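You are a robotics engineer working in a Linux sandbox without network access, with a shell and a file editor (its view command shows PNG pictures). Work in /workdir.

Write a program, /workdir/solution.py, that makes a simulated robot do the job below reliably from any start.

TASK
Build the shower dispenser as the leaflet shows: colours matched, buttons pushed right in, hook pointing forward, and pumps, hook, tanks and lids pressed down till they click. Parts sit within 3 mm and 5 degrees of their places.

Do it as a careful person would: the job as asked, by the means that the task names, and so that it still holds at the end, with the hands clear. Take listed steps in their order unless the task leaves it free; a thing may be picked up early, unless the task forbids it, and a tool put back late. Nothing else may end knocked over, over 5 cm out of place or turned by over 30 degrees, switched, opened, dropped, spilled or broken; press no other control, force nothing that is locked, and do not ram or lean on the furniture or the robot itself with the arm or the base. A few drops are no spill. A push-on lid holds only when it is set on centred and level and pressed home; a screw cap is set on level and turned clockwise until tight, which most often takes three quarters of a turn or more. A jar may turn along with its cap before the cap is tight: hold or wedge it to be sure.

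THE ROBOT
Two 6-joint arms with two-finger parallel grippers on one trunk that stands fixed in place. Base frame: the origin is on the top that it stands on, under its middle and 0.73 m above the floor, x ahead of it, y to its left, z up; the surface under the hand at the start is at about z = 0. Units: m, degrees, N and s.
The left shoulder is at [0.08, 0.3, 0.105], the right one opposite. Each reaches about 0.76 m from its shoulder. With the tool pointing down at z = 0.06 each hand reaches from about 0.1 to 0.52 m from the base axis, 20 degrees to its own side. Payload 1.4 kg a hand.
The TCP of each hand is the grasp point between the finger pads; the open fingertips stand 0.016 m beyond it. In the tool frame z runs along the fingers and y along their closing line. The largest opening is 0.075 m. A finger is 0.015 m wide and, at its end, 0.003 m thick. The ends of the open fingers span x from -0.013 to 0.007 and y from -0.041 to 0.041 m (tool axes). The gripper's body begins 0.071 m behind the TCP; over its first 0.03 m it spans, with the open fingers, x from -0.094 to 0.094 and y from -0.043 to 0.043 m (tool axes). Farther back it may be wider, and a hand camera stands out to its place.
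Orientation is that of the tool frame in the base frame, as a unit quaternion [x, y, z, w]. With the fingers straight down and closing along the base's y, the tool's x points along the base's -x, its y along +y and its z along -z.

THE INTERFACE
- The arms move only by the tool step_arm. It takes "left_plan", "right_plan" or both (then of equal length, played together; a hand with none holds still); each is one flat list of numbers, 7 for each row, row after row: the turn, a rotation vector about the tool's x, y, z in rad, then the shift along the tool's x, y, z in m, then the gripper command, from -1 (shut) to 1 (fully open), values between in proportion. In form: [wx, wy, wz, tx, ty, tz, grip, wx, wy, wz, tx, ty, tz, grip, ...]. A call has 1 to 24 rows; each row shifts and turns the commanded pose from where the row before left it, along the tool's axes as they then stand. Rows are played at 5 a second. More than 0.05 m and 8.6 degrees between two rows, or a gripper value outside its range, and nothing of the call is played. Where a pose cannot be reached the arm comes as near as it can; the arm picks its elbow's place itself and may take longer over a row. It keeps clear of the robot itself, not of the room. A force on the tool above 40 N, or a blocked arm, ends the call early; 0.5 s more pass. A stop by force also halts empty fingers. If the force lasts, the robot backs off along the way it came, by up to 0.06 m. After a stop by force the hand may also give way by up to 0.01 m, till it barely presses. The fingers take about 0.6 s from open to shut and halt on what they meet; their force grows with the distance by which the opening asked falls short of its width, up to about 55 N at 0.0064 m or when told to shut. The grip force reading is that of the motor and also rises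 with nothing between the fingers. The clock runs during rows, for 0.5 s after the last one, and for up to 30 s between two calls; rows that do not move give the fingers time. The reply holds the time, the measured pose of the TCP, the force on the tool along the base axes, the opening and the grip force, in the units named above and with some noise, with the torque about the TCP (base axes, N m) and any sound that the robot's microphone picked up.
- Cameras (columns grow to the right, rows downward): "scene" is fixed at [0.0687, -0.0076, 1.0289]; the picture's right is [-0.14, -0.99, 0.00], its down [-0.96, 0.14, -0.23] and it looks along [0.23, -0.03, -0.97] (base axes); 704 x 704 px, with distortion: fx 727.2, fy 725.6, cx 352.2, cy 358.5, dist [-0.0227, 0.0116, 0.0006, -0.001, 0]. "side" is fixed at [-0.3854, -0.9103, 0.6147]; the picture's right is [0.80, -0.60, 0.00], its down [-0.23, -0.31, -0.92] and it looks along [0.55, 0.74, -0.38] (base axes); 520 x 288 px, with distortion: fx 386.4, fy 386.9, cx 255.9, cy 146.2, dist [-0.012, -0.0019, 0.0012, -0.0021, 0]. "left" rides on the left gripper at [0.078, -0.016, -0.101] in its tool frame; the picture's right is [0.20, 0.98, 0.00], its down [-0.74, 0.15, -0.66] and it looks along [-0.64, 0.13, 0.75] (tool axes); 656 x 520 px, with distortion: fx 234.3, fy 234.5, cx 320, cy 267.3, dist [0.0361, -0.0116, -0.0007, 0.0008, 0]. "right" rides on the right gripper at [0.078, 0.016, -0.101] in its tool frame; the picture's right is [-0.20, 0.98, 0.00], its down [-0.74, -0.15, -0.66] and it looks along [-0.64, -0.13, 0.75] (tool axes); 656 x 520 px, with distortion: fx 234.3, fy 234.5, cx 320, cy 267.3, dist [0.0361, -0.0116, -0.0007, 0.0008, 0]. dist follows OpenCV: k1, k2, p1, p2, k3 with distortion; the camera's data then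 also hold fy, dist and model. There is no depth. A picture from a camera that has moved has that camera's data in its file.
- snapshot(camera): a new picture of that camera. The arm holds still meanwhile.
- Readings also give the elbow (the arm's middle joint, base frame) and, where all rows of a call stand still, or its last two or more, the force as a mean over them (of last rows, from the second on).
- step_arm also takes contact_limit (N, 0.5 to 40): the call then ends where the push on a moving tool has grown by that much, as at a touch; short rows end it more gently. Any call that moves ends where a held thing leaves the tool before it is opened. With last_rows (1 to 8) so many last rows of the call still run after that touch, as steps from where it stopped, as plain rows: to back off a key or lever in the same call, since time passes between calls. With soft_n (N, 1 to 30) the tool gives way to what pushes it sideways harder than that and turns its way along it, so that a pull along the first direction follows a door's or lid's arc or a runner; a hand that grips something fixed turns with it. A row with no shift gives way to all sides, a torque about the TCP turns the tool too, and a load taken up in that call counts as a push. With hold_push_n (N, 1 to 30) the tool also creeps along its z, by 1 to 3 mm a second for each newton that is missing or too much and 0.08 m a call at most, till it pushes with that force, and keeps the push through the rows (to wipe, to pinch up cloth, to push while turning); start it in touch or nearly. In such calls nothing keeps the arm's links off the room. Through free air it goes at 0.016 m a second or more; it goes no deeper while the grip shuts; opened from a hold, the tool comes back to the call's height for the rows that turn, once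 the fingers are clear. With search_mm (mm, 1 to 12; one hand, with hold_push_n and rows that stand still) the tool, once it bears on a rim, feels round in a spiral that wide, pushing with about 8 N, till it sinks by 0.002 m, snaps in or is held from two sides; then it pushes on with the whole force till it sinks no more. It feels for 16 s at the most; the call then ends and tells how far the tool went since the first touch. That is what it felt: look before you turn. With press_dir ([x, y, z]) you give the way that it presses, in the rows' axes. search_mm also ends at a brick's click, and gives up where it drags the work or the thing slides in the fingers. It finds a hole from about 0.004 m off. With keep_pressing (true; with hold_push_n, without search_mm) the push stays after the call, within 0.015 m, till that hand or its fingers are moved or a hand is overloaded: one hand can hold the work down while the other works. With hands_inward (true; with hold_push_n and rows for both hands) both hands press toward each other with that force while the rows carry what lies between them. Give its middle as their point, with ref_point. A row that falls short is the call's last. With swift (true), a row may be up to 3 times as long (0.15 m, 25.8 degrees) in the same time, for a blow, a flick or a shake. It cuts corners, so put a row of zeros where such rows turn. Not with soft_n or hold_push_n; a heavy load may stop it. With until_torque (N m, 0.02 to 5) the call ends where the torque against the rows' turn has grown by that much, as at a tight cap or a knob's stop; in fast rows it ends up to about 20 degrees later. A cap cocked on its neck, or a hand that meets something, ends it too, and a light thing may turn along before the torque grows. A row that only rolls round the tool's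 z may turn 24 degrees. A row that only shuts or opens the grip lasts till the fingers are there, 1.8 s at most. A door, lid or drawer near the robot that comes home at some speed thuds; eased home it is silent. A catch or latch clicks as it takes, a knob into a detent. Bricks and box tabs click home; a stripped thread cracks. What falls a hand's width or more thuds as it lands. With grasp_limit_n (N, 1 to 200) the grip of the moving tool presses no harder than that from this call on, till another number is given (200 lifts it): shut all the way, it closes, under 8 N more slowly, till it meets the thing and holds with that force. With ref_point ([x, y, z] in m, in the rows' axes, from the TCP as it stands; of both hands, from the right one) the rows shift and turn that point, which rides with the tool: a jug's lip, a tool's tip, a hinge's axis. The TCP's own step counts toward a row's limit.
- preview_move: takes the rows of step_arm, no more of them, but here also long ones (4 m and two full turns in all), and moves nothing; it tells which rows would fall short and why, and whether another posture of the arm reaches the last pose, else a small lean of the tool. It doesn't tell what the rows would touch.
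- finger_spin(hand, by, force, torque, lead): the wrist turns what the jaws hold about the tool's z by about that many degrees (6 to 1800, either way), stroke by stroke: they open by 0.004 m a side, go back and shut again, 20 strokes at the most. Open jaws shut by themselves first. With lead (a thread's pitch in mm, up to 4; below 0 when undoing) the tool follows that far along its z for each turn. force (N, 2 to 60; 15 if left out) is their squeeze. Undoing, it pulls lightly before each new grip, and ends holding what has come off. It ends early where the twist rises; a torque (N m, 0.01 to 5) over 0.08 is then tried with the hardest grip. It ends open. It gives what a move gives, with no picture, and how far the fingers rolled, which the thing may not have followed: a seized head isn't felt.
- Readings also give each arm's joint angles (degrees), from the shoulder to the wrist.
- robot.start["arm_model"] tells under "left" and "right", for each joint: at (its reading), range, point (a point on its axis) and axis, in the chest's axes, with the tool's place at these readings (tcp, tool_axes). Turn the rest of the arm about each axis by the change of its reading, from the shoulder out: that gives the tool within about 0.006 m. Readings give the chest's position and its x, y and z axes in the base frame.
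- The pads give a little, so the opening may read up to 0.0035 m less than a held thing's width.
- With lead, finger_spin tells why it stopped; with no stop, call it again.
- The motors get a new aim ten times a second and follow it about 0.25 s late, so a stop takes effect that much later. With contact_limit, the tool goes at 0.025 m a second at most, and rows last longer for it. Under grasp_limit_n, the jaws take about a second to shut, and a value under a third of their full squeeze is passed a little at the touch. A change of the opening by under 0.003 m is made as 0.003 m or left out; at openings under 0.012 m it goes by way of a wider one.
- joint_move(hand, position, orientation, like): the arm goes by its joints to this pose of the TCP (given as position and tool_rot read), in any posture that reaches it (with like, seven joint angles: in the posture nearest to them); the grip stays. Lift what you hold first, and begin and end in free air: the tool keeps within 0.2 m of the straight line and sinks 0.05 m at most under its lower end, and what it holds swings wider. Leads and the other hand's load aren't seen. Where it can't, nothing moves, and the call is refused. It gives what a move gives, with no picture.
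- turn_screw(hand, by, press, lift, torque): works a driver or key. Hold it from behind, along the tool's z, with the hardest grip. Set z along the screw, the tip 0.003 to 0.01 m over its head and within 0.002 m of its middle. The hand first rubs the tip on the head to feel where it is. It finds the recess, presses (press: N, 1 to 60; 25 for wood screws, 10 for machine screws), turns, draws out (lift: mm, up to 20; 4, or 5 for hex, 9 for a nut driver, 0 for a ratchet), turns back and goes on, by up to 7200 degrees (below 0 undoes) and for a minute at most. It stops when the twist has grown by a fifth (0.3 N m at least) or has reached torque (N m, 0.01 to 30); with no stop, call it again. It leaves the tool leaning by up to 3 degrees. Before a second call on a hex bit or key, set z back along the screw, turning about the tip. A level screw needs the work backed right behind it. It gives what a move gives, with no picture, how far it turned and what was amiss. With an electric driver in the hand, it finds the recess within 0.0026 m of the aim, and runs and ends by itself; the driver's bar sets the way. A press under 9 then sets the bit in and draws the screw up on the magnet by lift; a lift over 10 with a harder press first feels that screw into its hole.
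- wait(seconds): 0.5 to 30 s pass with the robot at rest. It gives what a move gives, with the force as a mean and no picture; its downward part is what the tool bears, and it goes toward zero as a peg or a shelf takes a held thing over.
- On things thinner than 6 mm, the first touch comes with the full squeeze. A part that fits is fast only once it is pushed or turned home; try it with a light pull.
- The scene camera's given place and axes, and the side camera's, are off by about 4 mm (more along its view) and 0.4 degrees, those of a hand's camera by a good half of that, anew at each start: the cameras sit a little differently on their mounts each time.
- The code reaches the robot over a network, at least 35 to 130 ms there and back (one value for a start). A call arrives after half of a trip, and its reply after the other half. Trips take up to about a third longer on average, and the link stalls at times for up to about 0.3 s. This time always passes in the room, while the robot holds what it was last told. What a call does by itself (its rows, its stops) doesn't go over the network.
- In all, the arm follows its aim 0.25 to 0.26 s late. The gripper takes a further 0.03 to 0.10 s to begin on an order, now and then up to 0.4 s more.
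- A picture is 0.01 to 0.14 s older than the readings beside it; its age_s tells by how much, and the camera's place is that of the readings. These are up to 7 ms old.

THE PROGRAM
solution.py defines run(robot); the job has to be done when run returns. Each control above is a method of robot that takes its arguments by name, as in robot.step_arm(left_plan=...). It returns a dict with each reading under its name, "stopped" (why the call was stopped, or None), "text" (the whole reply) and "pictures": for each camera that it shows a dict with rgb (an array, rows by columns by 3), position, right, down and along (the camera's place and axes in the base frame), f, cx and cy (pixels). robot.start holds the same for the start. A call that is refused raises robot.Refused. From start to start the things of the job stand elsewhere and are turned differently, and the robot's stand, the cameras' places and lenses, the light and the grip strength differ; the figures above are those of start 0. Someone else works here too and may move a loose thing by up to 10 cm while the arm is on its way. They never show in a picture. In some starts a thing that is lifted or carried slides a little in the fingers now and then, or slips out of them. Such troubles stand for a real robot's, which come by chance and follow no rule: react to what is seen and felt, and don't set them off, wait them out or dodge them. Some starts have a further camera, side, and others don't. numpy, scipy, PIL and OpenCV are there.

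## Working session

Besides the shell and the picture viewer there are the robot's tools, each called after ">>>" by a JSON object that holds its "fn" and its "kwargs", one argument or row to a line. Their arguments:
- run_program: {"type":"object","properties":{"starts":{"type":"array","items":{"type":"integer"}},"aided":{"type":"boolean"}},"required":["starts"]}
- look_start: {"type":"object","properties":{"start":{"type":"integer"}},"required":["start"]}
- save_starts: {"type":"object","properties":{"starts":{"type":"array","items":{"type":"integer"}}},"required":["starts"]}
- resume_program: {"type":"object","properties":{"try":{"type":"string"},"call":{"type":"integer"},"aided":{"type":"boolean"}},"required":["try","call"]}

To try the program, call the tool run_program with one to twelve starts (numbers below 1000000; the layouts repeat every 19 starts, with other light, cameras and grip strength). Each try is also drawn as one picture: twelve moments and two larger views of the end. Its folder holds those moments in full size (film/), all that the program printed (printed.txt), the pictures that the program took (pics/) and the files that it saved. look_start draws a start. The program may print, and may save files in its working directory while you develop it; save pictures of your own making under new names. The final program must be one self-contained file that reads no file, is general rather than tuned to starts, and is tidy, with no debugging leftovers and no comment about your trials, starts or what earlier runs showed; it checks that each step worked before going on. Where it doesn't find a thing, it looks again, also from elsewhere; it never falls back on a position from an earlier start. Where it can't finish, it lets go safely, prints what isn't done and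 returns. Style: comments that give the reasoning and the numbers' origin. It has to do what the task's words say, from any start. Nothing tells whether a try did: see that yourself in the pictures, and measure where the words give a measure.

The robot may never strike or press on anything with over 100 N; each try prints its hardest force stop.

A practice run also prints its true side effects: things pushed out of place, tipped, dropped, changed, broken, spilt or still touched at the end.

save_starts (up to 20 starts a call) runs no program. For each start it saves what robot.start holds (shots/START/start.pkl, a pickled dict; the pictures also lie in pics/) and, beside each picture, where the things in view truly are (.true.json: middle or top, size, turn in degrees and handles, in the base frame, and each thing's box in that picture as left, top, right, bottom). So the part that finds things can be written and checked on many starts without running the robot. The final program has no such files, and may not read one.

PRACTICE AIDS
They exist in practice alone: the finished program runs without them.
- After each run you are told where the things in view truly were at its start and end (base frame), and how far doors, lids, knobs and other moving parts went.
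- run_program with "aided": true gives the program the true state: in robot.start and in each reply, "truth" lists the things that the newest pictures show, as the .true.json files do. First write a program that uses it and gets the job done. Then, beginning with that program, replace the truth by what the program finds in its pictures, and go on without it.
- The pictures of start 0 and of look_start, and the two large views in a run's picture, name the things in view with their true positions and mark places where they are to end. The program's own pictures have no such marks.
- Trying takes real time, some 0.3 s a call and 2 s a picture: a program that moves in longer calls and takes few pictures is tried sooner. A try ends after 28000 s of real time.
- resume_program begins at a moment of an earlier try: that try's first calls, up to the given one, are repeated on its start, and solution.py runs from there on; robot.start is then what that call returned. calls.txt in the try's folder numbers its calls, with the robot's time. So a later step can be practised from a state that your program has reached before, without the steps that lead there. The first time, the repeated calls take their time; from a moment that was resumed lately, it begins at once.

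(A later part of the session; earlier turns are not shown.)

View /workdir/v/a.png

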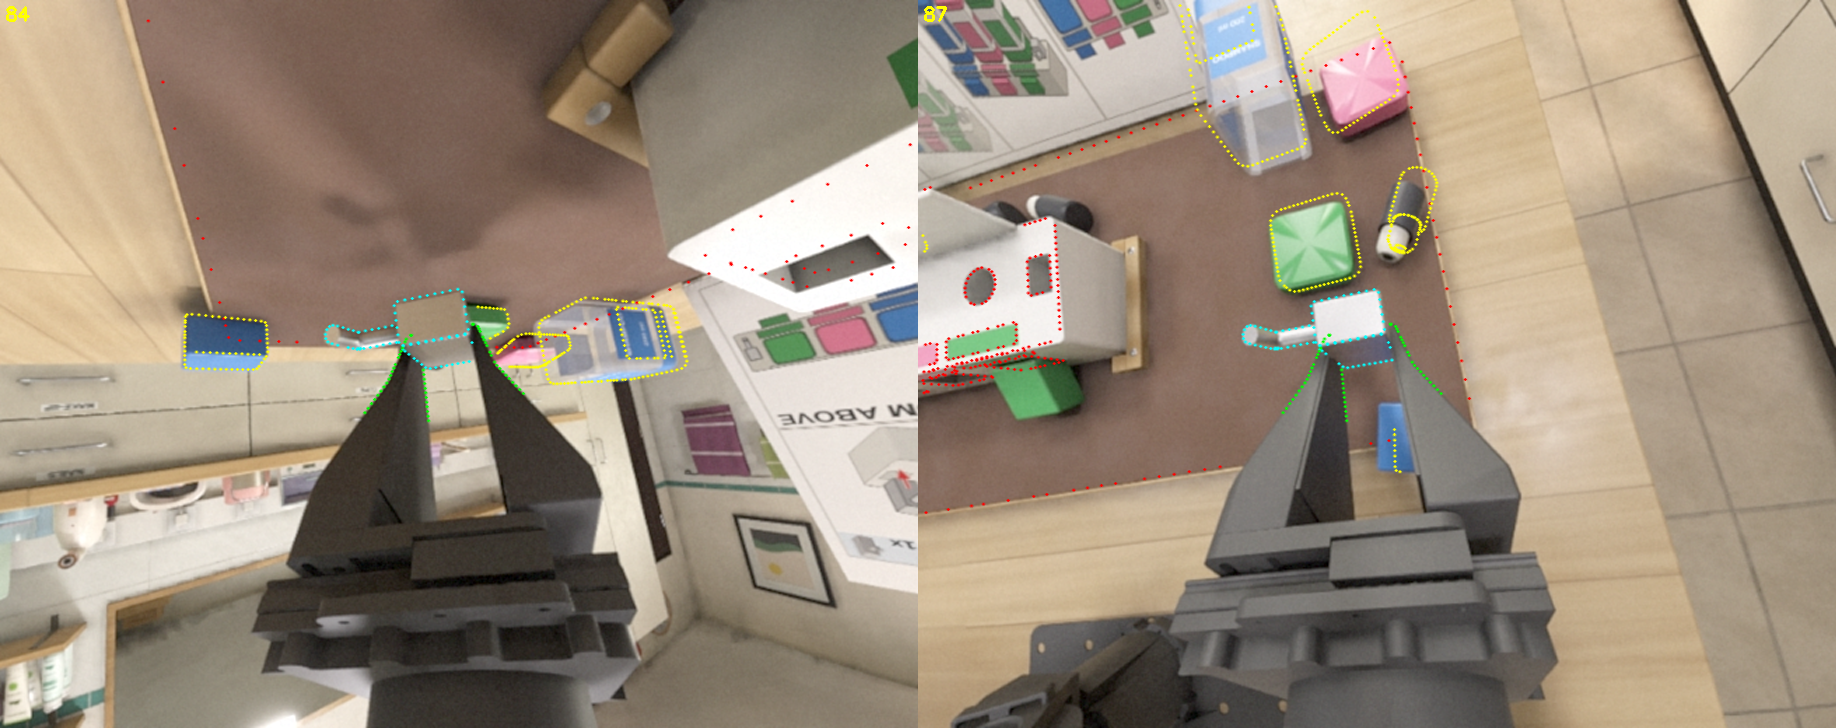

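```bash
cd /workdir; wc -l src/*.py; ls dev runs
```

```text
  164 src/a_geometry.py
  199 src/b_shapes.py
  262 src/c_vision.py
   98 src/d_space.py
  107 src/e_kit.py
  227 src/f_bench.py
  228 src/g_arm.py
  199 src/h_plan.py
  401 src/i_job.py
 1885 total
dev:
__pycache__
build.py
cal1.pkl
cal14.pkl
cal6.pkl
cam0.py
cams.pkl
cams2.pkl
cams3.pkl
coll.pkl
collp.pkl
colours.pkl
det.py
fit0.py
kin0.py
load.py
looks.py
mont.py
mounts.pkl
rec.py
replay.py
rob1.py
sub.py
t1.py
t10.py
t11.py
t12.py
t13.py
t14.py
t15.py
t16.py
t17.py
t18.py
t19.py
t2.py
t20.py
t21.py
t22.py
t23.py
t24.py
t25.py
t26.py
t27.py
t28.py
t29.py
t3.py
t30.py
t31.py
t32.py
t33.py
t34.py
t35.py
t36.py
t37.py
t38.py
t39.py
t4.py
t40.py
t41.py
t42.py
t43.py
t44.py
t5.py
t5b.py
t6.py
t7.py
t8.py
t9.py
tr.sh
trace.py
x1.py
x2.py
x3.py
x4.py
x5.py
x6.py
x7.py
x8.py

runs:
002_start0
003_start0
004_start0
005_start1
005_start14
005_start6
006_start1
006_start14
006_start6
007_start19
007_start21
008_start21
009_start21
010_start21
011_start21
012_start19
012_start21
013_start19
014_start19
014_start21
014_start22
015_start10
015_start11
015_start12
015_start13
015_start15
015_start16
015_start18
015_start4
015_start5
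015_start7
015_start8
015_start9
016_start19
016_start21
016_start22
016_start35
```

```bash
cd /workdir; cat src/a_geometry.py src/b_shapes.py src/e_kit.py
```

```text
import contextlib
import itertools
from dataclasses import dataclass

import cv2
import numpy as np
from scipy.sparse.csgraph import dijkstra
from scipy.spatial import ConvexHull
from scipy.spatial.transform import Rotation

MM, DEG = 0.001, np.pi / 180
X, Y, Z = np.eye(3)


# --------------------------------------------------------------------------
# Rigid motions. Poses are 4 x 4 matrices; all of these also take stacks.
# --------------------------------------------------------------------------

def rigid(turn=np.eye(3), place=np.zeros(3)):
    turn, place = np.asarray(turn, float), np.asarray(place, float)
    pose = np.zeros(np.broadcast_shapes(turn.shape[:-2], place.shape[:-1]) + (4, 4))
    pose[..., :3, :3], pose[..., :3, 3], pose[..., 3, 3] = turn, place, 1
    return pose


def shift(by):
    return rigid(place=by)


def spin(vector):
    """The pose that turns by a rotation vector."""
    vector = np.asarray(vector, float)
    turn = Rotation.from_rotvec(vector.reshape(-1, 3)).as_matrix()
    return rigid(turn.reshape(vector.shape[:-1] + (3, 3)))


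def about(axis, radians):
    return spin(np.multiply.outer(radians, axis))


def inverse(pose):
    turn = np.swapaxes(pose[..., :3, :3], -1, -2)
    return rigid(turn, -(turn @ pose[..., :3, 3:])[..., 0])


def twist(six):
    """The pose of a rotation vector and a shift, given as six numbers."""
    six = np.asarray(six, float)
    return shift(six[..., 3:]) @ spin(six[..., :3])


def untwist(pose):
    vector = Rotation.from_matrix(pose[..., :3, :3].reshape(-1, 3, 3)).as_rotvec()
    return np.concatenate([vector.reshape(pose.shape[:-2] + (3,)), pose[..., :3, 3]], -1)


def carry(pose, points):
    """Points (n x 3) of a frame, as seen from outside it."""
    return points @ np.swapaxes(pose[..., :3, :3], -1, -2) + pose[..., None, :3, 3]


def length(vectors):
    return np.linalg.norm(vectors, axis=-1)


def unit(vectors):
    vectors = np.asarray(vectors, float)
    return vectors / (length(vectors)[..., None] + 1e-12)


def across(vector, axis):
    """The length of a vector's part at right angles to an axis."""
    return length(np.cross(vector, axis))


def between(a, b):
    """The angle between two unit vectors."""
    return np.arccos(np.clip((a * b).sum(-1), -1, 1))


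def apart(a, b):
    """The distance and the angle between two poses."""
    step = untwist(inverse(a) @ b)
    return length(step[..., 3:]), length(step[..., :3])


def spread(degrees, millimetres):
    """Standard deviations of a pose, from one or three numbers of each kind."""
    return np.r_[np.broadcast_to(degrees, 3) * DEG, np.broadcast_to(millimetres, 3) * MM]


# --------------------------------------------------------------------------
# The arms. Joints: base yaw, shoulder, elbow, wrist pitch, wrist tilt, roll,
# signed alike for both arms. The lengths are those of robot.start["arm_model"].
# --------------------------------------------------------------------------

SIDE = {"left": 1, "right": -1}
SHOULDER_OUT, UPPER_ARM, FOREARM, WRIST = 0.020, 0.264, 0.2522, 0.074
FOREARM_BEND = 13.76 * DEG
TOOL = np.array([0.044, 0, 0.1663])  # the TCP, from where the tilt and roll axes cross
# The base could swing farther, but there is no work behind the robot.
# The elbow and the tilt also keep off the angles at which the arm loses a freedom.
LOWEST = np.array([-125, -88, 32, -88, -78, -118]) * DEG
HIGHEST = np.array([125, 118, 175, 88, 78, 118]) * DEG
FULL_GAP = 0.075
STIFFNESS = np.array([80, 80, 80, 10, 10, 10])  # N m per radian: the force read against the lag
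MOST_LEAD = 10 * DEG                            # with a larger lag the arm counts as blocked


def links(base, q):
    """The frames of the upper arm, forearm, wrist and tool at joint angles q."""
    q = np.asarray(q, float)
    upper = (shift(base) @ about(Z, q[..., 0]) @ shift(SHOULDER_OUT * X)
             @ about(Y, q[..., 1]))
    fore = upper @ shift(UPPER_ARM * Z) @ about(Y, q[..., 2] - FOREARM_BEND)
    wrist = fore @ shift(FOREARM * Z) @ about(Y, q[..., 3] + FOREARM_BEND)
    tool = wrist @ shift(WRIST * Z) @ about(X, q[..., 4]) @ about(Z, q[..., 5]) @ shift(TOOL)
    return upper, fore, wrist, tool


def forward(base, q):
    return links(base, q)[3]


def solve(base, pose):
    """Joint angles, elbow up, for tool poses; NaN where the arm is too short."""
    turn = pose[..., :3, :3]
    crossing = pose[..., :3, 3] - turn @ TOOL - base
    yaw = np.arctan2(crossing[..., 1], crossing[..., 0])
    cos, sin = np.cos(yaw)[..., None], np.sin(yaw)[..., None]
    outward = cos * turn[..., 0, :] + sin * turn[..., 1, :]
    sideways = cos * turn[..., 1, :] - sin * turn[..., 0, :]
    pitch = (np.arctan2(outward[..., 2], turn[..., 2, 2]) + np.pi / 2) % (2 * np.pi) - np.pi / 2
    tilt = -np.arcsin(np.clip(sideways[..., 2], -1, 1))
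    roll = np.arctan2(sideways[..., 0], sideways[..., 1])
    out = length(crossing[..., :2]) - SHOULDER_OUT - WRIST * np.sin(pitch)
    up = crossing[..., 2] - WRIST * np.cos(pitch)
    bend = (out ** 2 + up ** 2 - UPPER_ARM ** 2 - FOREARM ** 2) / (2 * UPPER_ARM * FOREARM)
    bend = np.arccos(np.where(abs(bend) <= 1, bend, np.nan))
    shoulder = np.arctan2(out, up) - np.arctan2(FOREARM * np.sin(bend),
                                                UPPER_ARM + FOREARM * np.cos(bend))
    elbow = bend + FOREARM_BEND
    return np.stack([yaw, shoulder, elbow, pitch - shoulder - elbow, tilt, roll], -1)


def jacobian(q):
    """The tool's twist, in its own axes, for a small turn of each joint."""
    return untwist(inverse(forward(X, q)) @ forward(X, q + 1e-5 * np.eye(6))).T / 1e-5


def leads(q, point, force):
    """How far each joint's aim must lead for a point of the tool to push with a force."""
    moved = carry(forward(X, q[..., None, :] + 1e-5 * np.eye(7, 6)), point[..., None, None, :])[..., 0, :]
    return (moved[..., :6, :] - moved[..., 6:, :]) @ force / 1e-5 / STIFFNESS


def limit_gap(q):
    """The angle left to the nearest limit; below zero if out of reach."""
    q = np.asarray(q, float)
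    lean = np.sin(np.cumsum(q[..., 1:4], -1) - [0, FOREARM_BEND, 0])
    out = SHOULDER_OUT + lean @ [UPPER_ARM, FOREARM, WRIST]
    # With the wrist over the base's axis, the base's angle is undefined: stay 6 cm in front.
    gap = np.minimum(np.minimum(q - LOWEST, HIGHEST - q).min(-1), (out - 0.06) / 0.3)
    return np.nan_to_num(gap, nan=-1)


# --------------------------------------------------------------------------
# Shapes of the kit, as edges to look for. Sizes are in mm, measured from
# close-ups. In every part's frame z is up and -x the front when it is built in.
# --------------------------------------------------------------------------

COLOURS = ("blue", "pink", "green")
LOOKS = COLOURS + ("light", "dark", "grey", "black", "brown", "yellow", "barrel", "nozzle", "crease")


class Shape:
    """Sample points on edges, each with the look of its inner side, and convex solids."""

    def __init__(self, spacing):
        self.spacing, self.rows, self.solids, self.corners = spacing, [], [], np.zeros((0, 3))

    def edge(self, a, b, look, face, inward=None, hidden=(0, 0, 0)):
        """Seen while `face` is turned to the camera and `hidden` is not."""
        a, b = np.asarray(a, float), np.asarray(b, float)
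        along, count = unit(b - a), max(1, round(length(b - a) / self.spacing))
        inward = np.cross(face, along) if inward is None else inward
        for share in (np.arange(count) + 0.5) / count:
            self.rows.append([*(a + share * (b - a)) * MM, *along, *unit(inward), *face, *hidden,
                              LOOKS.index(look)])

    def patch(self, outline, look):
        """A flat mark; its outline runs anticlockwise as seen from outside."""
        face = unit(np.cross(outline[1] - outline[0], outline[2] - outline[1]))
        for a, b in zip(outline, np.roll(outline, -1, 0)):
            self.edge(a, b, look, face)

    def solid(self, points, look=None, where=lambda middle: True):
        """A convex solid: it hides what is behind it, and shows its silhouette."""
        hull = ConvexHull(points)
        self.solids.append(np.unique(hull.equations.round(6), axis=0) * [1, 1, 1, MM])
        self.corners = np.vstack([self.corners, points[hull.vertices] * MM])
        for corners, plane, beside in zip(hull.simplices, hull.equations, hull.neighbors):
            for k, other in enumerate(hull.equations[beside, :3]):
                a, b = points[np.delete(corners, k)]
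                if look and plane[:3] @ other < 0.9999 and where((a + b) / 2):
                    self.edge(a, b, look, plane[:3], -plane[:3] - other, other)

    def finish(self):
        table = np.array(self.rows).reshape(-1, 16)
        self.points, self.along, self.inward, self.face, self.hidden = np.hsplit(table[:, :15], 5)
        self.look = table[:, 15].astype(int)
        return self

    @staticmethod
    def joined(members):
        """One shape made of several, each at its pose."""
        whole = Shape(0)
        for shape, pose in members:
            ways = [way @ pose[:3, :3].T for way in (shape.along, shape.inward, shape.face, shape.hidden)]
            whole.rows += list(np.hstack([carry(pose, shape.points), *ways, shape.look[:, None]]))
            whole.solids += [planes @ inverse(pose) for planes in shape.solids]
        return whole.finish()


def ring(radius, z, sides=24):
    angle = np.arange(sides) * 2 * np.pi / sides
    return np.c_[radius * np.cos(angle), radius * np.sin(angle), np.full(sides, z)]


def rounded(half, radius, z):
    """A square with round corners."""
    angle = np.array([0, 30, 60, 90]) * DEG
    return np.array([[(half - radius) * sx + radius * np.cos(a + k * np.pi / 2),
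                      (half - radius) * sy + radius * np.sin(a + k * np.pi / 2), z]
                     for k, (sx, sy) in enumerate([(1, 1), (-1, 1), (-1, -1), (1, -1)])
                     for a in angle])


def oblong(middle, u, v):
    return np.array([middle - u - v, middle + u - v, middle + u + v, middle - u + v])


def block(low, high):
    return np.array(list(itertools.product(*zip(low, high))), float)


def rod(a, b, radius):
    along = unit(np.subtract(b, a))
    circle = ring(radius, 0, 12) @ np.array([Y, np.cross(along, Y), along])
    return np.vstack([circle + a, circle + b])


def pump_shape():
    shape = Shape(3)
    shape.solid(np.vstack([ring(10.3, -23), ring(11.8, -21), ring(11.8, 6.3)]), "barrel")
    shape.solid(np.vstack([ring(9, 6.3), ring(9, 19.3), ring(6.1, 23)]), "nozzle")
    shape.patch(ring(9, 6.3, 18), "light")   # the nozzle's foot
    shape.patch(ring(3.75, 23, 16), "dark")  # its bore
    return shape.finish()


def button_shape(colour):
    shape = Shape(3)
    half = np.array([19.0, 18.0, 11.0])
    shape.solid(np.vstack([block(cut - half, half - cut) for cut in 1.2 * (1 - np.eye(3))]), colour)
    for a, b in itertools.combinations([X, Y, Z, -X, -Y, -Z], 2):
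        if a @ b == 0:
            middle, along = (a + b) * (half - 0.55), np.cross(a, b) * (half - 3)
            shape.edge(middle - along, middle + along, "crease", a - b / 9, b - a, a / 9 - b)
    return shape.finish()


def lid_shape(colour):
    shape = Shape(3)
    shape.solid(np.vstack([rounded(27, 7.5, -3), rounded(27, 7.5, 7), rounded(24.5, 5, 9)]), colour)
    shape.solid(np.vstack([rounded(21, 4, -9), rounded(23, 4, -3)]))
    return shape.finish()


def tank_shape(colour):
    """Clear walls, with a band round the foot and a label on every side."""
    shape = Shape(4)
    band = (-45.3, -27.5)
    shape.solid(np.vstack([rounded(27, 7, -47.5), rounded(27, 7, 47.5)]), "grey",
                where=lambda middle: not band[0] < middle[2] < band[1])
    for out in (X, Y, -X, -Y):
        side = np.cross(Z, out)
        shape.patch(oblong(27.2 * out + 2.5 * Z, 19 * side, 22.5 * Z), colour)
        for z, inward in zip(band, (Z, -Z)):
            middle = 27.2 * out + z * Z
            shape.edge(middle - 20 * side, middle + 20 * side, colour, out, inward)
    return shape.finish()


def hook_shape():
    """A chrome block, whose upright faces mirror the board, and its wire."""
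    shape = Shape(2.5)
    shape.solid(block([-12, -8, -22], [12, 8, 22]))
    for out in (Y, -Y):
        shape.patch(oblong(8 * out, 11.8 * np.cross(Z, out), 21.8 * Z), "grey")
    shape.patch(oblong(22 * Z, 11.8 * X, 7.8 * Y), "grey")
    shape.solid(rod([-12, 0, 12], [-30, 0, 12], 3.2), "grey")
    shape.solid(rod([-30, 0, 12], [-34, 0, 24], 3.2), "grey")
    return shape.finish()


# The body's frame lies on the table under the middle of its outline.
BOARD_TOP, DECK, FRONT, PLATE_TOP = 12, 62, -40.5, 102
BAY = {"blue": 77, "pink": 13, "green": -51}  # y of each colour's column
HOLE_X, SLOT, WINDOW_Z = 7.5, np.array([4.5, -97.5, DECK]), 38


def body_shape():
    shape = Shape(4)
    for colour, y in BAY.items():
        shape.patch(oblong(np.array([-29.5, y, DECK]), 7 * X, 28 * Y), colour)
        shape.patch(ring(12.5, DECK) + [HOLE_X, y, 0], "dark")
        shape.patch(oblong(np.array([FRONT, y, WINDOW_Z]), -18.5 * Y, 11.5 * Z), "dark")
        shape.patch(oblong(np.array([FRONT, y, 55.8]), -28 * Y, 4.4 * Z), colour)
    shape.patch(oblong(SLOT, 12.5 * X, 8.5 * Y), "dark")
    shape.edge([-40.6, 106, DECK], [-40.6, -106, DECK], "light", Z)
    shape.edge([-36, -111.1, DECK], [36, -111.1, DECK], "light", Z)
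    shape.edge([34, 111.1, DECK], [-36, 111.1, DECK], "light", Z)
    shape.edge([40.6, -106, DECK], [40.6, -86, DECK], "light", Z)
    shape.edge([40.5, -85, 101.6], [40.5, 107, 101.6], "grey", Z)
    shape.solid(block([FRONT, -111, BOARD_TOP], [40.5, 111, DECK]))
    shape.solid(block([36.5, -85, DECK], [40.5, 107, 101.6]))
    # The board's outline, far out, steadies the tilt of a view.
    shape.spacing = 12
    shape.patch(block([-133.4, -345.3, 0], [142.3, 371.2, 11.4])[[1, 5, 7, 3]], "brown")
    return shape.finish()


def leaflet_shape():
    """The card in its own frame: it stands on the y axis and faces -x."""
    shape = Shape(10)
    shape.patch(oblong(152 * Z, -210 * Y, 151 * Z), "grey")
    shape.solid(block([0, -210, 0], [3, 210, 304]))
    shape.spacing = 4
    for colour, y in zip(COLOURS, (-122, -148, -174)):  # the lids in the plan view
        shape.patch(oblong(np.array([0, y, 69]), -11 * Y, 12 * Z), colour)
    return shape.finish()


def finger_shape(gap):
    """Both fingers in the tool frame, as their own camera sees them."""
    shape = Shape(2)
    to_camera = unit([0.6, 0, -0.8])
    for side in (1, -1):
        def at(x, y, z):
            return np.array([x, side * (y + gap / MM / 2), z])
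        shape.edge(at(5.7, 3.1, 15), at(5.8, 7.5, -11), "dark", to_camera, -side * Y)
        shape.edge(at(5.8, 7.5, -11), at(6, 21.6, -45), "dark", to_camera, -side * Y)
        for _ in range(3):
            shape.edge(at(5.7, 0.6, 16.2), at(5.7, 2.2, 16.2), "dark", to_camera, -Z)
        shape.edge(at(-9, -0.15, 12), at(-38, 1.05, -21), "dark", to_camera, side * Y)
        for corners in ([(5.7, 0, 16.2), (5.7, 3, 16.2), (-6, 0, 16.2), (-6, 3, 16.2),
                         (6, 0, -11), (6, 7.5, -11), (-29, 0, -11), (-29, 7.5, -11)],
                        [(6, 0, -11), (6, 7.5, -11), (-29, 0, -11), (-29, 7.5, -11),
                         (7, 2, -68), (7, 30, -62), (-75, 2, -62), (-75, 30, -62)]):
            shape.solid(np.array([at(*corner) for corner in corners]))
    shape.solid(block([-95, -70, -110], [10, 70, -64]))
    return shape.finish()


# --------------------------------------------------------------------------
# The kit: how each kind of part can lie, can be held, and goes in.
# --------------------------------------------------------------------------

PAD = 10 * MM  # the spot of the pads that is put on a part, along the tool's z
UPRIGHT, ON_BACK, UPSIDE_DOWN = about(Y, np.array([0, 90, 180]) * DEG)
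ON_LEFT, ON_RIGHT = about(X, np.array([-90, 90]) * DEG)


class Kind:
    """Lengths are given in mm, and turns in degrees.

    boxes:  corners of the boxes that the part fills, its main one first
    twins:  the turns that leave it the same
    rests:  how it can lie, each with the turn about z after which that repeats
    usual:  how many of these, from the first, it is usually found in
    grips:  closing axis, point between the pads, and a cost for being less good
    seat:   its middle when home, in the body's frame, with y counted from its column
    way:    the direction in which it goes in
    travel: how far it goes in
    entries: the ways to put it in, the best first: how much of its travel it goes in
            the fingers, and the points by which it comes, counted back from the mouth
    slack:  how far beside its seat the play and the chamfers still guide it in
    """

    def __init__(self, name, shape, boxes, twins, rests, usual, grips, seat, way, travel, entries, slack):
        self.name, self.shape, self.twins, self.rests, self.usual = name, shape, twins, rests, usual
        self.boxes = [box(*corners) for corners in boxes]
        self.half, self.way = self.boxes[0][1], way
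        self.seat, self.travel, self.slack = np.multiply(seat, MM), travel * MM, slack * MM
        self.entries = [(depth * MM, np.multiply(lead, MM)) for depth, lead in entries]
        self.nose = way * (abs(way) @ self.half)  # the middle of the end that goes in first
        self.balls = np.vstack([self.fill(*one) for one in self.boxes])
        holds, known = [], np.zeros((0, 4, 4))
        for axis, point, cost in grips:
            facing = rigid(np.array([np.cross(axis, np.roll(axis, 1)), axis, np.roll(axis, 1)]).T)
            width = 2 * self.half @ abs(axis)
            for angle in np.arange(0, 360, 10) * DEG:
                grasp = shift(np.multiply(point, MM)) @ facing @ about(Y, angle) @ shift(-PAD * Z)
                gaps = box_gaps(carry(grasp, hand_points(width + 2 * MM)), HAND_BALLS[:, 3], self.boxes)
                if gaps.min() > 0.5 * MM and (abs(known - grasp).max((1, 2)) > 1e-4).all():
                    holds.append((grasp, width, cost))
                    known = np.vstack([known, twins @ grasp])
        self.grasps, self.widths, self.costs = (np.array(column) for column in zip(*holds))

    @staticmethod
    def fill(pose, half):
        """Balls that fill a box."""
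        count = np.ceil(half / (14 * MM))
        middles = np.array(list(itertools.product(*((2 * np.arange(n) + 1) / n - 1 for n in count))))
        return np.c_[carry(pose, middles * half), np.full(len(middles), 0.85 * length(half / count))]

    def lying(self, rest, period, step):
        """It rests this way at the origin, turned in steps."""
        height = self.half @ abs(rest[2, :3])
        return shift(height * Z) @ about(Z, np.arange(0, period, step) * DEG) @ rest


def turns(count):
    return about(Z, np.arange(count) * 2 * np.pi / count)


PUMP = Kind("pump", lambda _: pump_shape(), [([-12, -12, -23], [12, 12, 23])], turns(24),
            rests=[(ON_BACK, 360), (UPRIGHT, 1)], usual=2,
            grips=[(X, (0, 0, 0), 0), (Z, (0, 0, 0), 0.5), (-Z, (0, 0, 0), 0.5)],
            seat=(HOLE_X, 0, 55), way=-Z, travel=30, entries=[(10, [(0, 0, 25)])], slack=2)
BUTTON = Kind("button", button_shape, [([-19, -18, -11], [19, 18, 11])],
              spin(np.pi * np.array([0 * X, X, Y, Z])),
              rests=[(UPRIGHT, 180), (ON_BACK, 180), (ON_LEFT, 180)], usual=1,
              grips=[(Y, (-12, 0, 0), 0), (Y, (-14, 0, 5), 0.6), (X, (0, 0, 0), 0), (Z, (0, 0, 0), 0.1)],
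              seat=(-33.5, 0, WINDOW_Z), way=X, travel=26, slack=1.7,
              entries=[(depth, [(-back, 0, 0), (-back, 0, 25)]) for depth, back in ((19, 17), (15, 10), (12, 9))])
HOOK = Kind("hook", lambda _: hook_shape(),
            [([-12, -8, -22], [12, 8, 22]), ([-33, -3, 9], [-12, 3, 15]), ([-37, -3, 9], [-28, 3, 25])],
            turns(1), rests=[(ON_LEFT, 360), (ON_RIGHT, 360), (UPRIGHT, 360), (ON_BACK, 360)], usual=3,
            grips=[(way * axis, point, cost) for way in (1, -1) for axis, point, cost in
                   ((Y, (0, 0, 8), 0), (X, (0, 3, -3), 0.1), (X, (0, -3, -3), 0.1), (Z, (2, 0, 0), 0.2))],
            seat=(SLOT[0], SLOT[1], 58), way=-Z, travel=26, entries=[(8, [(0, 0, 25)])], slack=1.5)
TANK = Kind("tank", tank_shape, [([-27, -27, -47.5], [27, 27, 47.5])], turns(4),
            rests=[(ON_BACK, 360), (UPRIGHT, 90), (UPSIDE_DOWN, 90)], usual=2,
            grips=[(X, (0, 0, z), cost) for z, cost in ((-28, 0.2), (-8, 0.05), (12, 0), (32, 0.05))],
            seat=(HOLE_X, 0, DECK + 47.5), way=-Z, travel=16, slack=4,
            entries=[(16, [(-12, 0, 8), (-65, 0, 12)])])
LID = Kind("lid", lid_shape, [([-27, -27, -9], [27, 27, 9])], turns(4),
           rests=[(UPRIGHT, 90)], usual=1,
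           grips=[(X, (0, 0, 6), 0)],
           seat=(HOLE_X, 0, DECK + 98), way=-Z, travel=6, entries=[(4, [(0, 0, 22)])], slack=2.3)
STEPS = (PUMP, BUTTON, HOOK, TANK, LID)  # the leaflet's order; its step 1 stands in the jig


class Part:
    def __init__(self, kind, colour=None):
        self.kind, self.colour, self.shape = kind, colour, kind.shape(colour)
        self.name = f"{colour} {kind.name}" if colour else kind.name
        self.pose = None     # None while it is held or not found
        self.seat = None     # the seat that it has been put into
        self.home = self.held = False
        self.bias = 0        # how much better a button must look turned by 90 degrees to be believed so
        self.attempts = 0

    def boxes(self):
        return [(self.pose @ pose, half) for pose, half in self.kind.boxes]

    def corners(self):
        return carry(self.pose, self.shape.corners)
```

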